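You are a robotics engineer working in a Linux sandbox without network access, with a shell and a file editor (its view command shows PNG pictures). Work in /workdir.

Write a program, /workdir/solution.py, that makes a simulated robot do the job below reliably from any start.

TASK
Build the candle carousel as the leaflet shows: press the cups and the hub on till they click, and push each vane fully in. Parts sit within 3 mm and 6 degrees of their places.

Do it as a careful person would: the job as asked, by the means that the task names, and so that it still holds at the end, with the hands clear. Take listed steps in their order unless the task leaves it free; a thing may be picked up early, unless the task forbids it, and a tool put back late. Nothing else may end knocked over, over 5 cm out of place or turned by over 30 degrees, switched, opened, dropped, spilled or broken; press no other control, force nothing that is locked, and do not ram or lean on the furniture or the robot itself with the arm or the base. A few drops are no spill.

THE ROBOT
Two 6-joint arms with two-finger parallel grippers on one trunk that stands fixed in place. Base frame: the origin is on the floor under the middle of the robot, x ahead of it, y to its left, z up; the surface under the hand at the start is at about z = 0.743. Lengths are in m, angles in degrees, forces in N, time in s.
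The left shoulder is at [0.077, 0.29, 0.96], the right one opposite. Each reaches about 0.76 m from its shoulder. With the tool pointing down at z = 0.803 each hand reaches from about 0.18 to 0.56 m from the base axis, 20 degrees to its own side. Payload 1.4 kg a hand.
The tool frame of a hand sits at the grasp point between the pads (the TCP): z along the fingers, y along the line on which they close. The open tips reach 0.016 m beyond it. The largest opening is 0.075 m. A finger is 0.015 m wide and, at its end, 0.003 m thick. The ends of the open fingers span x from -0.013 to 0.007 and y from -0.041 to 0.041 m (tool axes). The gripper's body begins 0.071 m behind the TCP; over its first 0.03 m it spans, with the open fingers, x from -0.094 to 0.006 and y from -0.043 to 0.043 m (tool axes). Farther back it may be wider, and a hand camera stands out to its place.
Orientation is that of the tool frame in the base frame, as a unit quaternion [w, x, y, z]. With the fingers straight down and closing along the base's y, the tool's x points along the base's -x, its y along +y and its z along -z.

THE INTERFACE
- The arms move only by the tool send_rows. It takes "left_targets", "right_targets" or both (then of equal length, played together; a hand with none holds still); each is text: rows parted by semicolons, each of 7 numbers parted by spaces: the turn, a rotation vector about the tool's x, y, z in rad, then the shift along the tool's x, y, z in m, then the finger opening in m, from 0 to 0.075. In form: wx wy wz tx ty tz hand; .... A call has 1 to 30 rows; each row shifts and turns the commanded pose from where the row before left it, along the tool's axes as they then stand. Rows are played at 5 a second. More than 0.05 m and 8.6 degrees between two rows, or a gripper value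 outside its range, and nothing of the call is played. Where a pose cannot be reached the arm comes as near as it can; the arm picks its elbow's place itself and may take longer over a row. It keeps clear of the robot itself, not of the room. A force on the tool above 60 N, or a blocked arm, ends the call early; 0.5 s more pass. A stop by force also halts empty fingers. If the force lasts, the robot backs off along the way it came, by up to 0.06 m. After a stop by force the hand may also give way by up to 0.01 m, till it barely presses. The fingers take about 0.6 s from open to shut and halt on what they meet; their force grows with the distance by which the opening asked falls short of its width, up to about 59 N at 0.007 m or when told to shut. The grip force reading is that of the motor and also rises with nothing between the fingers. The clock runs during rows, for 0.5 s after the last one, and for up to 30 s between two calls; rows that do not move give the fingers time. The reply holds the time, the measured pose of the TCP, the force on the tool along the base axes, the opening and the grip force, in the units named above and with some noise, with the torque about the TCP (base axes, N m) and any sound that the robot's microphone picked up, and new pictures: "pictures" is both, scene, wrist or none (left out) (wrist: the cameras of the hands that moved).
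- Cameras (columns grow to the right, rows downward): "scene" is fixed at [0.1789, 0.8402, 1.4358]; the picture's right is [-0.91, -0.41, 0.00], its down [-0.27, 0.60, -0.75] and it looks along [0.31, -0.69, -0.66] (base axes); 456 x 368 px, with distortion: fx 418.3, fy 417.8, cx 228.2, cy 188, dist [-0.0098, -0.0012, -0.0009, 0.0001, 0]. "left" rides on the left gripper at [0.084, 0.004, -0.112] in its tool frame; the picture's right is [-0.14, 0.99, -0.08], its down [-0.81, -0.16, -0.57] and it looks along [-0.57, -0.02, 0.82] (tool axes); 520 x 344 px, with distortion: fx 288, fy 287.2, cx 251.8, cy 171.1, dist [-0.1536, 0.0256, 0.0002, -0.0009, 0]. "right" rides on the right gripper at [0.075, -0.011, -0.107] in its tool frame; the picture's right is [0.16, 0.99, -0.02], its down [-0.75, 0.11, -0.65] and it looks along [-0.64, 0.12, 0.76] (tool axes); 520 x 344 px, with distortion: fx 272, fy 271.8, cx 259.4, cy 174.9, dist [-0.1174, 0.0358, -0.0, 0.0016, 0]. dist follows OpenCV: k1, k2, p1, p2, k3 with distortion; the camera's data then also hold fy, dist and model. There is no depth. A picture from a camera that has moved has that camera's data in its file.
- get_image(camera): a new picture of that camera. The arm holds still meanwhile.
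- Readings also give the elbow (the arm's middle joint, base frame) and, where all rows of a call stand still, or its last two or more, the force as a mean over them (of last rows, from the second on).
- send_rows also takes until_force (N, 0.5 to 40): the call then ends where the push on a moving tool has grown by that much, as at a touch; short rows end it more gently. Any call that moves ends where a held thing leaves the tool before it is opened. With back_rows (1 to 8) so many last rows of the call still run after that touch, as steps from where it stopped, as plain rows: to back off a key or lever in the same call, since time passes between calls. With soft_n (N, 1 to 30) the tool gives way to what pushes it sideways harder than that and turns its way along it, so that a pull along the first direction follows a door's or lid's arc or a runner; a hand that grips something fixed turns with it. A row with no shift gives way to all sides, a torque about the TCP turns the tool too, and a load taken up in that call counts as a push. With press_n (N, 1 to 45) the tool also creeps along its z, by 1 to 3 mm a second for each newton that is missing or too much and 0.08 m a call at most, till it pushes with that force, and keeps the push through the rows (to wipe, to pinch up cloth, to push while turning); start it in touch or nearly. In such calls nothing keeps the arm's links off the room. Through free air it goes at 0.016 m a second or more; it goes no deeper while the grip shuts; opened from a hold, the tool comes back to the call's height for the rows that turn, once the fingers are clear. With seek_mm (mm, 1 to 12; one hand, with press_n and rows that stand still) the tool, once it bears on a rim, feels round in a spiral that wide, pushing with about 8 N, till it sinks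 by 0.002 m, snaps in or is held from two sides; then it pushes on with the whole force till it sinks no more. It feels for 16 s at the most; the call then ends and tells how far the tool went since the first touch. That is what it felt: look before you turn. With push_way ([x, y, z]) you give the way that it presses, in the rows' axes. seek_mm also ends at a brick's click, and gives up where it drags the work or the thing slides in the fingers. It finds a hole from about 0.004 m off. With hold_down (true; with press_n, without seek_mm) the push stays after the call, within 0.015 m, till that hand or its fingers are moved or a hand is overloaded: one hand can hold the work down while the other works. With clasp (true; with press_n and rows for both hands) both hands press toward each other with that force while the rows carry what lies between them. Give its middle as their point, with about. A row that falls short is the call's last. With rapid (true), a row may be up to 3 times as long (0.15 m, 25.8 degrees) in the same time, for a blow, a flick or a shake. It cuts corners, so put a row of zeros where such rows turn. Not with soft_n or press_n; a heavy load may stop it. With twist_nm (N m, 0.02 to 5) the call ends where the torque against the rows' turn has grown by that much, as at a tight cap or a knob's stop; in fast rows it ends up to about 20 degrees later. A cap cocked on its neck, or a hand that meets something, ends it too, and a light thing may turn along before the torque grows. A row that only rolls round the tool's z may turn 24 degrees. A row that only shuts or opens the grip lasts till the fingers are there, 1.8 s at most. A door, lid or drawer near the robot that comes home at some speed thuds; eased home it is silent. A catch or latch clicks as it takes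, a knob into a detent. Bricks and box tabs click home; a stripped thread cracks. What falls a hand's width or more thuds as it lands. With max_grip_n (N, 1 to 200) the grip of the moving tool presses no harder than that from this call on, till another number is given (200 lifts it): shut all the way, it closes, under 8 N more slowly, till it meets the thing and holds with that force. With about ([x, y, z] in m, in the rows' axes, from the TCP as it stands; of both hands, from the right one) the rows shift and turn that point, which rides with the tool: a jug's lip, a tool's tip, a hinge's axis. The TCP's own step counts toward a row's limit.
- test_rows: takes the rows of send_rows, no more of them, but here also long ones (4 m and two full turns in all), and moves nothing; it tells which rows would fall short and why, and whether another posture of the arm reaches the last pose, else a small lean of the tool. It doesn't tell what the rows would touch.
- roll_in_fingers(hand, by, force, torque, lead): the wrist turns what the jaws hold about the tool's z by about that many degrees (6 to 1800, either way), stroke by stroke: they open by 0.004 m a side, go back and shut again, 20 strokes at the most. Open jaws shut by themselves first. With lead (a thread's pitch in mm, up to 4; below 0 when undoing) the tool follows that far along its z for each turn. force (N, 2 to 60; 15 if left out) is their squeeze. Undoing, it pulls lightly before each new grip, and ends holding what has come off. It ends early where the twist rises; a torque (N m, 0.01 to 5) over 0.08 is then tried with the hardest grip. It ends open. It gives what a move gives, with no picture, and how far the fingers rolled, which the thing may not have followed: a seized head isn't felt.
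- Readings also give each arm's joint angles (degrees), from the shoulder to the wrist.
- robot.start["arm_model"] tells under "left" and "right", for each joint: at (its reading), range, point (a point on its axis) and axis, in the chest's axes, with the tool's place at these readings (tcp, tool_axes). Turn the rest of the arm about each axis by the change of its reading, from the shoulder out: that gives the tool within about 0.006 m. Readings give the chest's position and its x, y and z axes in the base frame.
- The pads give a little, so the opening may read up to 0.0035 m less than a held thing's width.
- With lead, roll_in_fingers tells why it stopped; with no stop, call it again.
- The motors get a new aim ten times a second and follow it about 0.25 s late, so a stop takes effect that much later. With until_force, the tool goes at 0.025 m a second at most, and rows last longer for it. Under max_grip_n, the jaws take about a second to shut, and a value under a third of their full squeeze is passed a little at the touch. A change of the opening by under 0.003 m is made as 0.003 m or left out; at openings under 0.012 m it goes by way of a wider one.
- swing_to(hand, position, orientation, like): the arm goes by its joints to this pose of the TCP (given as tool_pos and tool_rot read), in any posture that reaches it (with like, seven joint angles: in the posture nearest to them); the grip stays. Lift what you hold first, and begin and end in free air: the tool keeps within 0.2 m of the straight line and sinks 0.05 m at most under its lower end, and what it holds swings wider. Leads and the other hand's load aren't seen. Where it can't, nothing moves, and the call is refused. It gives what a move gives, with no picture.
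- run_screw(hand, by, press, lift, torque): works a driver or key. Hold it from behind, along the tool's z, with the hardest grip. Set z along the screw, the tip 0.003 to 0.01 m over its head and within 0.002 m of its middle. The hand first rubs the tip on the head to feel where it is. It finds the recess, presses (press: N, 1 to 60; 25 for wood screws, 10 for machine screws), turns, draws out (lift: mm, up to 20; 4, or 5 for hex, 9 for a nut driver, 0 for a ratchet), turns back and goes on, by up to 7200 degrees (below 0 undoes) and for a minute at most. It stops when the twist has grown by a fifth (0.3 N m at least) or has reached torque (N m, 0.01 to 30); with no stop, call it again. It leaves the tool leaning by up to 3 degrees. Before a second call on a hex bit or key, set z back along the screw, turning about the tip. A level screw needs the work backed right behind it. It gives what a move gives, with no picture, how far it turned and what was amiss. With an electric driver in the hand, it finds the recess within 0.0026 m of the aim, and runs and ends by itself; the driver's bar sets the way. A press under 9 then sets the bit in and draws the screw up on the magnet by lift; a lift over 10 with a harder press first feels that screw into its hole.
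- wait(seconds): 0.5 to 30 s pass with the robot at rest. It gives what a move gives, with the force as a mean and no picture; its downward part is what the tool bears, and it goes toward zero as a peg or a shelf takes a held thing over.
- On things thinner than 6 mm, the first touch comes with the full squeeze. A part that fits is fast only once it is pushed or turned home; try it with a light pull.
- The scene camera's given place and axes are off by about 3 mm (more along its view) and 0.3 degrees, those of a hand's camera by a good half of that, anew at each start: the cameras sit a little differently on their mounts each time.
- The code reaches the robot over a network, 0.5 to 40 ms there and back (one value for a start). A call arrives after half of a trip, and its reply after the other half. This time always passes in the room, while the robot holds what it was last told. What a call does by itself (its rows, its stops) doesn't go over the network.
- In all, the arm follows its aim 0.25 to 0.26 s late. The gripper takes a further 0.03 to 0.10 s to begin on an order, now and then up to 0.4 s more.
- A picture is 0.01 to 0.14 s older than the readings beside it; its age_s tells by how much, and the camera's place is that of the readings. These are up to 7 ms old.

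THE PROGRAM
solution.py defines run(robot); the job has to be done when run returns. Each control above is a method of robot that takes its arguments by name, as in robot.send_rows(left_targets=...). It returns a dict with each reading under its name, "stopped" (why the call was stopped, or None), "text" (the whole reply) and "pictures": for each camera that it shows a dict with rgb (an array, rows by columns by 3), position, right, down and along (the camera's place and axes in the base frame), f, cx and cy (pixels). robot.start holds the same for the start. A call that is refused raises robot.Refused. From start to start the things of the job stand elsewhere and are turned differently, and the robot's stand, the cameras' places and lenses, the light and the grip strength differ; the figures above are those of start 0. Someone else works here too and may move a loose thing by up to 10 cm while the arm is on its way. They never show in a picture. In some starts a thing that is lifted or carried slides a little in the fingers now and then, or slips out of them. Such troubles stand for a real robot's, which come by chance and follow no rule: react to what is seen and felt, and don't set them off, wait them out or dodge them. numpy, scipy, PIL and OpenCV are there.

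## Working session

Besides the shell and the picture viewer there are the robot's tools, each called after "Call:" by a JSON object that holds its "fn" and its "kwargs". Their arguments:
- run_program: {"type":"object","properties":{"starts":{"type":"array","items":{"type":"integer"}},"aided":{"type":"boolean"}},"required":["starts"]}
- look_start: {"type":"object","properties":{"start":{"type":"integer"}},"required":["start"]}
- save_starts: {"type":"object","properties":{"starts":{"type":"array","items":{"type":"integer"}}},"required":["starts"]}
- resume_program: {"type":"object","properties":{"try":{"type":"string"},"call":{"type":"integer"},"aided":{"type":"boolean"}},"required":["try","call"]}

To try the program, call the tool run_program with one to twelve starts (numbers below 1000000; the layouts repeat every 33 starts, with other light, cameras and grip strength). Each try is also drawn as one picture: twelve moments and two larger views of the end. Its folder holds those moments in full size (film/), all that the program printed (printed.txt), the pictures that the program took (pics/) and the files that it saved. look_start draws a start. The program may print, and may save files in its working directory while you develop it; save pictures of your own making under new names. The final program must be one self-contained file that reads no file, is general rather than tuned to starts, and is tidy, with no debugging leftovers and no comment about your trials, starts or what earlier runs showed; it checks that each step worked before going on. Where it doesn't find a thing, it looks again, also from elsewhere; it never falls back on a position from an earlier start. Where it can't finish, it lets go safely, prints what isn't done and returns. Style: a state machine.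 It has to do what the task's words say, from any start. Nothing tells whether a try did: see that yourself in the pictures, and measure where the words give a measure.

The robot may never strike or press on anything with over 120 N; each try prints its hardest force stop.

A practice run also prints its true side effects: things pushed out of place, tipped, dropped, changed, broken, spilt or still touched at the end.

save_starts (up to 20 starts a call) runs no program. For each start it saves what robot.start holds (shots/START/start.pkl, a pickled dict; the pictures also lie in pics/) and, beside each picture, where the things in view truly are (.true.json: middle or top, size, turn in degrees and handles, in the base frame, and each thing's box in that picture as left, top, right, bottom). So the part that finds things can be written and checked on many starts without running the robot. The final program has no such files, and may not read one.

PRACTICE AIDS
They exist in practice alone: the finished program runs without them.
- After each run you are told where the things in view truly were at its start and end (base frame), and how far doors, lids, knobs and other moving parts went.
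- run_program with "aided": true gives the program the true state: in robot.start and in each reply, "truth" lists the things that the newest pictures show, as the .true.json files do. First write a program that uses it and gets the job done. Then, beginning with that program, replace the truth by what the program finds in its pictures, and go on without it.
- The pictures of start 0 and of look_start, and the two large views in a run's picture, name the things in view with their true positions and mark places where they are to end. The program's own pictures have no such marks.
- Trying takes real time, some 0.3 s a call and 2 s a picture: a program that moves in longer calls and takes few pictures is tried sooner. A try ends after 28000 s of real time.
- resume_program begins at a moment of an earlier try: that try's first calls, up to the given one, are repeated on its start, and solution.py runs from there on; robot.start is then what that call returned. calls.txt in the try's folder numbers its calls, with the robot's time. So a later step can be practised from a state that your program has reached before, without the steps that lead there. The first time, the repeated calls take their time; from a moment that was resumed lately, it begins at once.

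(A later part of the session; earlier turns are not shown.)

```bash
cd /workdir && wc -l src/*.py
```

```text
   228 src/a_kin.py
   167 src/b_view.py
   309 src/c_parts.py
   204 src/d_arm.py
   124 src/e_plan.py
   194 src/f_find.py
   220 src/g_bench.py
   337 src/h_jobs.py
   404 src/i_task.py
  2187 total
```

```bash
cd /workdir && cat src/a_kin.py src/b_view.py src/d_arm.py
```

```text
"""Build the candle carousel in the leaflet's order: cups, candles, spindle, firs, hub, vanes."""
import copy
import heapq
import itertools
from collections import namedtuple

import cv2
import numpy as np
from scipy import ndimage, signal, sparse
from scipy.sparse.csgraph import connected_components
from scipy.spatial import ConvexHull, cKDTree
from scipy.spatial.transform import Rotation

# ---------------------------------------------------------------------------
# Poses are 4 x 4 matrices; lengths are in metres, angles in radians.
# ---------------------------------------------------------------------------

MM = 1e-3
DEG = np.pi / 180
EX, EY, EZ = np.eye(3)


def pose(place=(0, 0, 0), rotvec=(0, 0, 0)):
    place, rotvec = np.asarray(place, float), np.array(rotvec, float)
    T = np.zeros((place + rotvec).shape[:-1] + (4, 4))
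    T[..., :3, :3], T[..., :3, 3], T[..., 3, 3] = Rotation.from_rotvec(rotvec).as_matrix(), place, 1
    return T


def turn(axis, angle):
    return pose(rotvec=np.multiply.outer(angle, axis))


def combinations(*values):
    return np.array(list(itertools.product(*values))).T


def inverse(T):
    return np.linalg.inv(T)


def carry(T, points):
    return np.asarray(points, float) @ T[:3, :3].T + T[:3, 3]


def rotvec_of(T):
    return Rotation.from_matrix(T[:3, :3]).as_rotvec()


def nudged(T, shift=(0, 0, 0), rotvec=(0, 0, 0)):
    """T shifted, and turned about its own origin, both in the axes of its parent frame."""
    out = pose(T[:3, 3] + shift, rotvec)
    out[:3, :3] = out[:3, :3] @ T[:3, :3]
    return out


def between(A, B, share):
    return nudged(A, share * (B[:3, 3] - A[:3, 3]), share * rotvec_of(B @ inverse(A)))


def length(v):
    return np.linalg.norm(v, axis=-1)


def unit(v):
    return v / np.maximum(length(v), 1e-12)[..., None]


def heading(v):
    return np.arctan2(v[1], v[0])


def wrap(angle, period=2 * np.pi):
    return (angle + period / 2) % period - period / 2


def tilt_of(T):
    return np.arccos(np.clip(T[2, 2], -1, 1))


def ring(angles, radius=1.0, height=0.0):
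    angles = np.asarray(angles, float)
    return np.stack([radius * np.cos(angles), radius * np.sin(angles), height + 0 * angles], -1)


def hand_pose(place, yaw, pitch, roll=0.0):
    """The tool at place, its fingers swung by pitch from straight down toward the heading yaw."""
    return pose(place) @ turn(EZ, yaw) @ turn(EY, np.pi - pitch) @ turn(EZ, roll)


# ---------------------------------------------------------------------------
# Kinematics. Both arms are alike; a posture is six angles, counted from the
# one with the upper arm upright and all the rest pointing ahead.
# ---------------------------------------------------------------------------

SIDES = {"left": 1.0, "right": -1.0}
JOINT_AXES = (2, 1, 1, 1, 2, 0)
LINKS = np.array([(0.02, 0, 0), (0, 0, 0.264), (0.245, 0, 0.06), (0.074, 0, 0), (0.0353, 0, 0), (0.131, 0, -0.044)])
JOINT_LOW = np.array([-100, -60, -88, -88, -88, -118]) * DEG
JOINT_HIGH = np.array([100, 118, 80, 88, 88, 118]) * DEG
FLANGE = turn(EY, np.pi / 2)
LINK_MASSES = (0.0, 1.47, 0.98, 0.47, 0.4, 0.7)
MASS_CENTRES = np.array([(0, 0, 0), (0, 0, 0.132), (0.122, 0, 0.03), (0.052, 0, 0.05), (0.035, 0, 0), (0.04, 0, -0.004)])


def shoulder(side):
    return np.array([0.06, 0.3 * SIDES[side], 0.96])


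def link_frames(side, angles):
    """The frames of the six links and of the tool, for one posture or a stack of them."""
    angles = np.asarray(angles, float)
    frames = np.zeros(angles.shape[:-1] + (7, 4, 4))
    T, offset = np.eye(4), shoulder(side)
    for j, axis in enumerate(JOINT_AXES):
        u, v = (axis + 1) % 3, (axis + 2) % 3
        step = np.zeros(angles.shape[:-1] + (4, 4))
        step[..., axis, axis] = step[..., 3, 3] = 1
        step[..., u, u] = step[..., v, v] = np.cos(angles[..., j])
        step[..., v, u] = np.sin(angles[..., j])
        step[..., u, v] = -step[..., v, u]
        step[..., :3, 3] = offset
        T = frames[..., j, :, :] = T @ step
        offset = LINKS[j]
    frames[..., 6, :, :] = T @ pose(offset) @ FLANGE
    return frames


def tool_at(side, angles):
    return link_frames(side, angles)[..., 6, :, :]


def joint_axes(frames):
    return np.einsum("...jab,jb->...ja", frames[..., :6, :3, :3], np.eye(3)[list(JOINT_AXES)])


def joint_margin(angles):
    return np.minimum(angles - JOINT_LOW, JOINT_HIGH - angles).min(-1)


def posture_for(side, T):
    """The posture that puts the tool at T, and how far (an angle) it is from the arm's limits."""
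    x, y, z = (T[..., :3, :] @ (-0.044, 0, -0.1663, 1) - shoulder(side)).T
    base = np.arctan2(y, x)
    M = (turn(EZ, -base) @ T @ FLANGE.T).T
    slope = np.arctan2(-M[0, 2], M[0, 0])
    out = np.hypot(x, y) - LINKS[0, 0] - LINKS[3, 0] * np.cos(slope)
    up = z + LINKS[3, 0] * np.sin(slope)
    upper, fore, span = length(LINKS[1]), length(LINKS[2]), np.hypot(out, up)
    bend = np.arccos(np.clip((span ** 2 - upper ** 2 - fore ** 2) / (2 * upper * fore), -1, 1))
    lift = np.arctan2(out, up) - np.arctan2(fore * np.sin(bend), upper + fore * np.cos(bend))
    elbow = bend - np.arctan2(LINKS[2, 0], LINKS[2, 2])
    angles = np.array([base, lift, elbow, slope - lift - elbow,
                       np.arcsin(np.clip(M[0, 1], -1, 1)), np.arctan2(-M[2, 1], M[1, 1])]).T
    return angles, np.minimum(joint_margin(angles), (upper + fore - span - 2 * MM) * 0.5 * DEG / MM)


def gravity_torques(side, angles):
    frames = link_frames(side, angles)
    centres = np.einsum("jab,jb->ja", frames[:6, :3, :3], MASS_CENTRES) + frames[:6, :3, 3]
    levers = centres[None] - frames[:6, None, :3, 3]
    moments = np.einsum("jk,jka->ja", np.triu(np.tile(LINK_MASSES, (6, 1))), levers)
    return (np.cross(moments, -9.81 * EZ) * joint_axes(frames)).sum(1)


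class Calibration:
    """How an arm's true pose differs from the one that its motors tell.

    The rows of values: joint offsets; sag for each N m of gravity; play that gravity takes up; play
    that the last motion takes up; shift and tilt of the arm's base; shift and tilt of its camera.
    """

    UNITS = np.array([[DEG] * 6] * 4 + [[MM] * 3 + [DEG] * 3] * 2)
    USUAL = UNITS * [(0, 0.45, 0.25, 0, 0, 0), (0, 0.035, 0.05, 0.3, 0.4, 0.4), (0, 0, 0, 0.25, 0.09, 0.05),
                     (0.125, 0.02, 0.01, 0.01, 0.035, 0.025), (1.3, 0, -3.1, 0, -1.1, 0), (0, 0, 0, 0, 0, 0)]
    SPREAD = UNITS * [(0.4, 0.6, 0.7, 4, 3, 4), (0.001, 0.02, 0.025, 0.1, 0.2, 0.1), (0.001, 0.001, 0.001, 0.1, 0.06, 0.08),
                      (0.04, 0.02, 0.015, 0.02, 0.025, 0.025), (1.5, 1.5, 2, 0.12, 0.25, 0.35), (2, 2, 2, 0.2, 0.2, 0.2)]
    HOME = np.array([0, 3, 14, 73, 0, 0]) * DEG

    def __init__(self, side):
        self.side = side
        self.adopt(self.USUAL)

    def adopt(self, values):
        """The readings are about right with the arm at home, whatever the joints' offsets are."""
        self.values = values
        drift = tool_at(self.side, [self.HOME, self.HOME + values[0]])[:, :3, 3]
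        centre = shoulder(self.side)
        self.base = pose(centre + drift[0] - drift[1] + values[4, :3], values[4, 3:]) @ pose(-centre)

    def _causes(self, angles, play):
        torques = gravity_torques(self.side, angles)
        return np.array([np.ones(6), torques, np.tanh(torques / 0.05), -play * np.ones(6)])

    def correction(self, angles, play):
        """The motion that takes the hand from where it is read to where it truly is."""
        bent = angles + (self._causes(angles, play) * self.values[:4]).sum(0)
        read, true = tool_at(self.side, [angles, bent])
        return self.base @ true @ inverse(read)

    def mount(self):
        return pose(self.values[5, :3], self.values[5, 3:])

    def posture(self, T):
        """The true posture for a true pose of the tool, and how far it is from the arm's limits."""
        true, margin = posture_for(self.side, inverse(self.base) @ T)
        return true, np.minimum(margin, joint_margin(true - self.values[0]))

    def frames(self, postures):
        return self.base @ link_frames(self.side, postures)

    def motor_angles(self, posture, play):
        return posture - (self._causes(posture - self.values[0], play) * self.values[:4]).sum(0)

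    def camera_jacobian(self, angles, play, camera):
        """The camera's shift and turn (6 rows) for a change of each of the values (36 columns)."""
        def twists(posture, point):
            frames = link_frames(self.side, posture + self.values[0])
            axes = joint_axes(frames)
            point = frames[6, :3, 3] if point is None else point
            return np.r_[np.cross(axes, point - frames[:6, :3, 3]).T, axes.T]

        joints = twists(angles, carry(inverse(self.base), camera[:3, 3]))
        blocks = [joints * cause for cause in self._causes(angles, play)]
        blocks[0][:3] -= twists(self.HOME, None)[:3]
        base = np.eye(6)
        base[:3, 3:] = np.cross(np.eye(3), camera[:3, 3] - shoulder(self.side)).T
        return np.hstack(blocks + [base, np.kron(np.eye(2), camera[:3, :3])])


# ---------------------------------------------------------------------------
# Pictures, and the calibration of the arms from them.
# ---------------------------------------------------------------------------

FINGER_TIP = np.array([(7, 0, 16), (7, 2.5, 16), (-2, 0, 16), (-2, 2.5, 16), (6, 0.5, -8), (6, 6.5, -8), (-21, 0.5, -8), (-21, 6.5, -8)]) * MM
FINGER_ROOT = np.array([(6, 0.5, -8), (6, 6.5, -8), (-21, 0.5, -8), (-50, 2, -45), (-94, 3, -66), (3, 2, -70),
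                        (3, 26.5, -70), (3, 24.5, -56), (-94, 26, -70)]) * MM
PALM = np.array(list(itertools.product((-94, 6), (-44, 44), (-67, -140)))) * MM


class View:
    """A picture from a hand's camera, with the true poses of camera and tool."""

    def __init__(self, picture, arm):
        self.rgb = np.ascontiguousarray(picture["rgb"], np.uint8)
        self.focal = np.array([picture["f"], picture.get("fy", picture["f"])], float)
        self.centre = np.array([picture["cx"], picture["cy"]], float)
        self.dist = np.array(picture.get("dist", np.zeros(5)), float)
        axes = Rotation.from_matrix(np.transpose([picture["right"], picture["down"], picture["along"]]))
        self.read_camera = pose(picture["position"], axes.as_rotvec())
        self.read_tool, self.angles, self.play = arm.read_tool, arm.angles, arm.play
        self.width, self.calibration = arm.width, arm.calibration
        self.colour = np.sqrt(cv2.GaussianBlur(self.rgb.astype(np.float32) ** 2, (0, 0), 0.7))
        self.locate()
        self.free = self._beside_hand()

    def locate(self):
        correction = self.calibration.correction(self.angles, self.play)
        self.tool = correction @ self.read_tool
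        self.camera = correction @ self.read_camera @ self.calibration.mount()

    @property
    def eye(self):
        return self.camera[:3, 3]

    def _beside_hand(self):
        """For each pixel, how many pixels away the hand itself or the picture's border is."""
        mask = np.zeros(self.rgb.shape[:2], np.uint8)
        mask[1:-1, 1:-1] = 1
        solids = [(piece + EY * self.width / 2) * (1, way, 1) for piece in (FINGER_TIP, FINGER_ROOT) for way in (1, -1)]
        for corners in solids + [PALM]:
            points = (corners[:, None] + corners[None]).reshape(-1, 3) / 2
            cv2.fillConvexPoly(mask, cv2.convexHull(np.round(self.project(carry(self.tool, points))).astype(np.int32)), 0)
        return cv2.distanceTransform(mask, cv2.DIST_L2, 3)

    def project(self, points):
        local = (np.asarray(points) - self.eye) @ self.camera[:3, :3]
        flat = local[..., :2] / np.maximum(local[..., 2:], MM)
        r2 = np.minimum((flat * flat).sum(-1, keepdims=True), 3.0)
        k1, k2, p1, p2, _ = self.dist
        near = np.clip(flat, -2, 2)
        skew = 2 * near[..., :1] * near[..., 1:] * (p1, p2) + (r2 + 2 * near * near) * (p2, p1)
        return (flat * (1 + k1 * r2 + k2 * r2 * r2) + skew) * self.focal + self.centre

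    def flatten(self, pixels):
        """Pixels as points of an ideal picture, one unit ahead of the camera."""
        K = np.array([[self.focal[0], 0, self.centre[0]], [0, self.focal[1], self.centre[1]], [0, 0, 1]])
        pixels = np.array(pixels, float).reshape(-1, 1, 2)
        flat = cv2.undistortPointsIter(pixels, K, self.dist, None, None, (3, 30, 1e-6)).reshape(-1, 2)
        return np.c_[flat, np.ones(len(flat))]

    def rays(self, pixels):
        return unit(self.flatten(pixels) @ self.camera[:3, :3].T)

    def on_level(self, pixels, height):
        rays = self.rays(pixels)
        return self.eye + rays * (height - self.eye[2]) / rays[:, 2:]


def sample(image, pixels):
    """The image's values at any array of pixel places; zero outside it."""
    flat = np.clip(pixels, -9, 9999).reshape(-1, 2).astype(np.float32)
    count = len(flat)
    grid = np.zeros((count // 256 + 1, 256, 2), np.float32)
    grid.reshape(-1, 2)[:count] = flat
    values = cv2.remap(image, grid, None, cv2.INTER_LINEAR)
    return values.reshape((-1,) + image.shape[2:])[:count].reshape(pixels.shape[:-1] + image.shape[2:])


def feature_tracks(views):
    """Sightings of marks that several views show: view, mark, ideal picture point and weight of each."""
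    sift = cv2.SIFT_create(nfeatures=800, contrastThreshold=0.015, enable_precise_upscale=True)
    flats, codes, weights = [], [], []
    for view in views:
        keys, code = sift.detectAndCompute(cv2.cvtColor(view.rgb, cv2.COLOR_RGB2GRAY), (view.free > 10).astype(np.uint8))
        if len(keys) < 2:
            keys, code = [cv2.KeyPoint(0, 0, 1)] * 2, np.ones((2, 128), np.float32)
        flats.append(view.flatten([key.pt for key in keys]))
        codes.append(np.sqrt(code / code.sum(1, keepdims=True)))
        weights.append(np.array([view.focal[0] / (0.3 + 0.05 * key.size) for key in keys]))
    first = np.cumsum([0] + [len(flat) for flat in flats])
    links = [np.zeros((0, 2), int)]
    for i, j in itertools.combinations(range(len(views)), 2):
        likeness = codes[i] @ codes[j].T
        best = likeness.argmax(1)
        gaps = np.sqrt(np.maximum(2 - 2 * np.partition(likeness, -2, 1)[:, -2:], 0))
        a = np.flatnonzero((likeness.argmax(0)[best] == np.arange(len(best))) & (gaps[:, 1] < 0.8 * gaps[:, 0]))
        along_i = unit(flats[i][a] @ views[i].camera[:3, :3].T)
        along_j = unit(flats[j][best[a]] @ views[j].camera[:3, :3].T)
        seen = unit(views[i].eye - views[j].eye + along_i[:, None] * np.geomspace(0.12, 3, 60)[:, None])
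        a = a[(seen * along_j[:, None]).sum(2).max(1) > np.cos(11 * DEG)]
        if len(a) < 10:
            continue
        agree = cv2.findEssentialMat(flats[i][a, :2].copy(), flats[j][best[a], :2].copy(), np.eye(3), cv2.RANSAC, 0.99, 0.004)[1]
        if agree is not None and agree.sum() >= 9:
            a = a[agree.ravel() > 0]
            links.append(np.c_[first[i] + a, first[j] + best[a]])
    links = np.concatenate(links)
    mark = connected_components(sparse.coo_matrix((np.ones(len(links)), links.T), shape=(first[-1],) * 2), directed=False)[1]
    owner = np.repeat(np.arange(len(views)), np.diff(first))
    _, pair, repeats = np.unique(mark * len(views) + owner, return_inverse=True, return_counts=True)
    keep = repeats[pair] == 1
    keep &= np.bincount(mark, keep)[mark] >= 3
    return owner[keep], np.unique(mark[keep], return_inverse=True)[1], np.concatenate(flats)[keep], np.concatenate(weights)[keep]


def calibrate(views, calibrations):
    """Bundle adjustment of both arms' calibrations. Gives the well-seen marks and the typical misfit."""
    owner, mark, flat, weight = feature_tracks(views)
    if len(mark) < 100:
        return np.zeros((0, 3)), np.inf
    gather = sparse.csr_matrix((np.ones(len(mark)), (mark, np.arange(len(mark)))))

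    def per_mark(values):
        return (gather @ values.reshape(len(mark), -1)).reshape((-1,) + values.shape[1:])

    spread = np.tile(Calibration.SPREAD.ravel(), len(calibrations))
    trust = np.ones(len(mark))
    for step in range(24):
        cameras = np.array([view.camera for view in views])[owner]
        axes, eyes = cameras[:, :3, :3], cameras[:, :3, 3]
        if step in (0, 3, 6, 10):
            rays = unit(np.einsum("nij,nj->ni", axes, flat))
            across = (np.eye(3) * 1.0001 - rays[:, :, None] * rays[:, None]) * (0.03 + trust)[:, None, None]
            marks = np.linalg.solve(per_mark(across), per_mark(across @ (eyes + 0.5 * rays)[..., None]))[..., 0]
        sight = marks[mark] - eyes
        local = np.einsum("nji,nj->ni", axes, sight)
        depth = np.maximum(local[:, 2:], 0.03)
        miss = (local[:, :2] / depth - flat[:, :2]) * weight[:, None]
        error = length(miss)
        tolerance = max(1.5, 1.5 * np.median(error), 30 * 0.7 ** step)
        trust = (local[:, 2] > 0.03) * ((error < 4 * tolerance) | (step < 12)) / (1 + (error / tolerance) ** 2)
        lens = np.concatenate([np.eye(2) / depth[..., None], -(local[:, :2] / depth ** 2)[..., None]], 2)
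        by_mark = lens @ axes.transpose(0, 2, 1) * (weight * np.sqrt(trust))[:, None, None]
        twists = np.zeros((len(views), 6, len(spread)))
        for i, view in enumerate(views):
            k = 36 * calibrations.index(view.calibration)
            twists[i, :, k:k + 36] = view.calibration.camera_jacobian(view.angles, view.play, view.camera)
        by_value = np.concatenate([-by_mark, np.cross(by_mark, sight[:, None])], 2) @ (twists * spread)[owner]
        miss = (miss * np.sqrt(trust)[:, None])[..., None]
        back = by_mark.transpose(0, 2, 1)
        looseness = np.linalg.inv(per_mark(back @ by_mark) + 30 * np.eye(3))
        coupling, pull = per_mark(back @ by_value), per_mark(back @ miss)
        solved = (looseness @ coupling).reshape(-1, len(spread))
        rows = by_value.reshape(-1, len(spread))
        unusual = np.concatenate([(c.values - c.USUAL).ravel() for c in calibrations]) / spread
        change = -np.linalg.solve(rows.T @ rows - coupling.reshape(solved.shape).T @ solved + 4 * np.eye(len(spread)),
                                  rows.T @ miss.ravel() - solved.T @ pull.ravel() + 4 * unusual)
        marks -= (looseness @ (pull + (coupling @ change)[..., None]))[..., 0]
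        for calibration, values in zip(calibrations, (change * spread).reshape(-1, 6, 6)):
            calibration.adopt(calibration.values + values)
        for view in views:
            view.locate()
    sure = (per_mark((trust > 0.3) * 1.0) >= 3) & (np.trace(looseness, axis1=1, axis2=2) < (8 * MM) ** 2)
    return marks[sure], np.median(error)


# ---------------------------------------------------------------------------
# Driving the arms. Poses are true ones; only an arm's aim and read_tool are in the motors' terms.
# ---------------------------------------------------------------------------

STIFFNESS = np.array([80, 80, 80, 10, 10, 10])
FRICTION_LAG = np.array([0.15, 0.31, 0.16, 0.16, 0.19, 0.16]) * DEG
GIVE = 0.22 * MM
WIDE_OPEN = 0.075
PINCH = np.array([3, 0, 14]) * MM
HAND_PIECES = [Piece(corners / MM) for corners in (FINGER_TIP, FINGER_ROOT, PALM)]
FINGER_SKIN = np.r_[FINGER_TIP, HAND_PIECES[0].skin(5 * MM), HAND_PIECES[1].skin(9 * MM)]
LINK_BALLS = [(6, np.mgrid[-86:0:12, -36:37:12, -79:-78].reshape(3, -1).T * MM, 14),
              (6, np.linspace((-44, 0, -105), (-44, 0, -190), 6) * MM, 32), (6, [(-0.08, 0, -0.1)], 20),
              (3, np.linspace((74, 0, 45), (74, 0, 80), 3) * MM, 40), (3, np.linspace((0, 0, 0), (50, 0, 50), 3) * MM, 40),
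              (2, np.linspace((0, 0, 45), (245, 0, 60), 9) * MM, 40)]


def hand_hides(tool, width, points, eye):
    points, eye = carry(inverse(tool), points), carry(inverse(tool), eye)
    hidden = HAND_PIECES[2].hides(points, eye)
    for piece, way in itertools.product(HAND_PIECES[:2], (1, -1)):
        hidden |= piece.hides(points * (1, way, 1) - EY * width / 2, eye * (1, way, 1) - EY * width / 2)
    return hidden


def line(start, goal, step):
    count = int(max(length(goal[:3, 3] - start[:3, 3]), 0.15 * length(rotvec_of(goal @ inverse(start)))) / step) + 1
    return np.array([between(start, goal, k / count) for k in range(count + 1)])


def strokes(size, count=50):
    """Shifts to and fro in the xy plane, which turn through all directions and grow to this size."""
    steps = np.arange(count)
    return ring(0.15 * steps, np.interp(steps, (0, count - 5, count - 1), (0.25, 1, 0)) * size * np.sin(0.8 * steps))


class Setback(Exception):
    """A step did not work; the scene has to be looked at anew."""


class Arm:
    def __init__(self, robot, side, arms):
        self.robot, self.side, self.arms = robot, side, arms
        self.calibration = Calibration(side)
        self.angles, self.play, self.trim = None, np.zeros(6), np.zeros(6)
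        self._note(robot.start)
        self.aim, self.opening = None, WIDE_OPEN
        self.held, self.hold = None, None
        self.sounds = ""
        picture = robot.start["pictures"][side]
        self.lens = carry(inverse(self.read_tool), picture["position"])

    @property
    def other(self):
        return next(arm for arm in self.arms if arm is not self)

    @property
    def tool(self):
        return self.calibration.correction(self.angles, self.play) @ self.read_tool

    @property
    def posture(self):
        return self.calibration.posture(self.tool)[0]

    def bearing(self, place):
        return heading(place - shoulder(self.side))

    def reaches(self, poses, margin=2 * DEG):
        return self.calibration.posture(np.asarray(poses))[1] > margin

    def balls(self, width):
        """Balls that cover the arm: the link, centre and radius of each."""
        camera = self.lens + (0.006, 0, -0.012)
        groups = [(6, (FINGER_SKIN + EY * width / 2) * (1, way, 1), 0.5) for way in (1, -1)]
        groups += [(6, [camera], 20), (6, np.linspace((-0.015, 0, -0.125), camera, 10), 12)] + LINK_BALLS
        return [np.concatenate(column) for column in zip(*[
            (np.full(len(centres), link), centres, np.full(len(centres), radius * MM)) for link, centres, radius in groups])]

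    def balls_at(self, posture):
        links, centres, radii = self.balls(self.width)
        frames = self.calibration.frames(posture)[links]
        return np.einsum("nij,nj->ni", frames[:, :3, :3], centres) + frames[:, :3, 3], radii

    def hides(self, points, eye):
        if length(carry(self.tool, self.lens) - eye) < 0.02:
            return np.zeros(len(points), bool)
        return hand_hides(self.tool, self.width, points, eye)

    def _note(self, reply):
        w, x, y, z = reply[self.side + "_tool_rot"]
        self.read_tool = pose(reply[self.side + "_tool_pos"], Rotation.from_quat([x, y, z, w]).as_rotvec())
        before, self.angles = self.angles, posture_for(self.side, self.read_tool)[0]
        if before is not None:
            self.play = np.clip(self.play + (self.angles - before) / (0.135 * DEG), -1, 1)
        self.width = reply[self.side + "_gripper_width"]
        self.force = np.array(reply.get(self.side + "_mean force", reply[self.side + "_contact_force"]))

    def _call(self, name, **arguments):
        try:
            reply = getattr(self.robot, name)(**arguments)
        except self.robot.Refused as refusal:
            self.aim = None
            raise Setback(f"{name} was refused: {refusal}") from refusal
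        for arm in self.arms:
            arm._note(reply)
            if arm.held:
                arm.held.pose = arm.tool @ arm.hold
        self.sounds += " ".join(str(value) for key, value in reply.items() if key == "heard")
        return reply

    def relax(self):
        """Aim at the place where the tool is. This also makes the aim known again after a stop."""
        aim = self.read_tool
        x, y, z, w = Rotation.from_matrix(aim[:3, :3]).as_quat()
        self._call("swing_to", hand=self.side, position=aim[:3, 3].tolist(), orientation=[w, x, y, z])
        self.aim = aim

    def drive(self, postures, **options):
        """Play motor postures, one a row."""
        if self.aim is None:
            self.relax()
        rows = []
        for goal in tool_at(self.side, postures):
            start, step = self.aim, inverse(self.aim) @ goal
            count = int(max(length(step[:3, 3]) / 0.048, length(rotvec_of(step)) / (8.3 * DEG))) + 1
            for k in range(count):
                step = inverse(self.aim) @ between(start, goal, (k + 1) / count)
                row = np.r_[rotvec_of(step), step[:3, 3], self.opening].round(4)
                self.aim = self.aim @ pose(row[3:6], row[:3])
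                rows.append(" ".join(f"{value:.4f}" for value in row))
        for first in range(0, len(rows), 30):
            reply = self._call("send_rows", **{self.side + "_targets": "; ".join(rows[first:first + 30])}, **options)
            trouble = reply["stopped"] or next((key for key in reply if "out of reach" in key), None)
            if trouble:
                self.aim = self.other.aim = None
                raise Setback(trouble)

    def stay(self, rows, **options):
        if self.aim is None:
            self.relax()
        self.drive([posture_for(self.side, self.aim)[0]] * rows, **options)

    def follow(self, postures, force=np.zeros(3)):
        """Pass through true postures, leading each joint by what its friction and a push with this force take."""
        ways = np.clip(np.diff(postures, axis=0, prepend=[self.posture]) / (0.18 * DEG), -1, 1)
        motors = [self.calibration.motor_angles(posture, way) for posture, way in zip(postures, ways)]
        self.drive(motors + FRICTION_LAG * ways + self.trim + self.bend(postures, force))

    def glide(self, goal, step=12 * MM):
        """Move the tool on a straight line."""
        self.follow(self.calibration.posture(line(self.tool, goal, step)[1:])[0])

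    def settle(self, goal, within=1.0 * MM, tries=5):
        """Bring the tool to the goal more closely than friction lets one move do."""
        for _ in range(tries):
            self.glide(goal)
            if length(self.tool[:3, 3] - goal[:3, 3]) < within:
                return
            self.trim = np.clip(self.trim + 0.3 * (self.calibration.posture(goal)[0] - self.posture), -DEG, DEG)

    def bend(self, posture, force=-EZ):
        """How far beyond their places the joints must aim for the fingertips to push with this force."""
        frames = link_frames(self.side, posture)
        levers = (frames[..., 6:, :, :] @ pose(PINCH))[..., :3, 3] - frames[..., :6, :3, 3]
        return np.cross(joint_axes(frames), levers) @ force / STIFFNESS

    def rub(self, at, force, shifts):
        """Keep up a light push while the tool is drawn aside by one shift a row."""
        self.follow(self.calibration.posture(pose(shifts) @ at)[0], force)

    def lasting_push(self, posture):
        """The force with which the arm can go on pushing down without counting as blocked."""
        ahead = inverse(tool_at(self.side, posture)) @ tool_at(self.side, posture + 35 * self.bend(posture))
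        angle = Rotation.from_matrix(ahead[..., :3, :3]).magnitude()
        return 35 / np.maximum(length(ahead[..., :3, 3]) / 0.195, angle / (37 * DEG))

    def push(self, at, forces, rocking=0.0):
        """Push down with one force a row, while a torque of the given size circles to work the part in."""
        posture = self.calibration.posture(at)[0]
        torques = ring(0.8 * np.arange(len(forces)), rocking) @ joint_axes(link_frames(self.side, posture)).T
        self.drive(self.calibration.motor_angles(posture, self.play) + np.outer(forces, self.bend(posture)) + torques / STIFFNESS)

    def ease(self):
        """Take the load off the tool without moving it."""
        for _ in range(2):
            self.drive([self.angles] * 2)

    def fingers(self, opening):
        self.opening = float(np.clip(opening, 0, WIDE_OPEN))
        self.stay(4)

    def shut(self, squeeze):
        self.opening = 0.0
        self.stay(8, max_grip_n=squeeze)

    def spread(self):
        """Empty fingers open wide with the next move, out of the camera's way."""
        self.opening = self.opening if self.held else WIDE_OPEN

    def look(self):
        self.stay(1)
        return View(self.robot.get_image(camera=self.side)["pictures"][self.side], self)
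```

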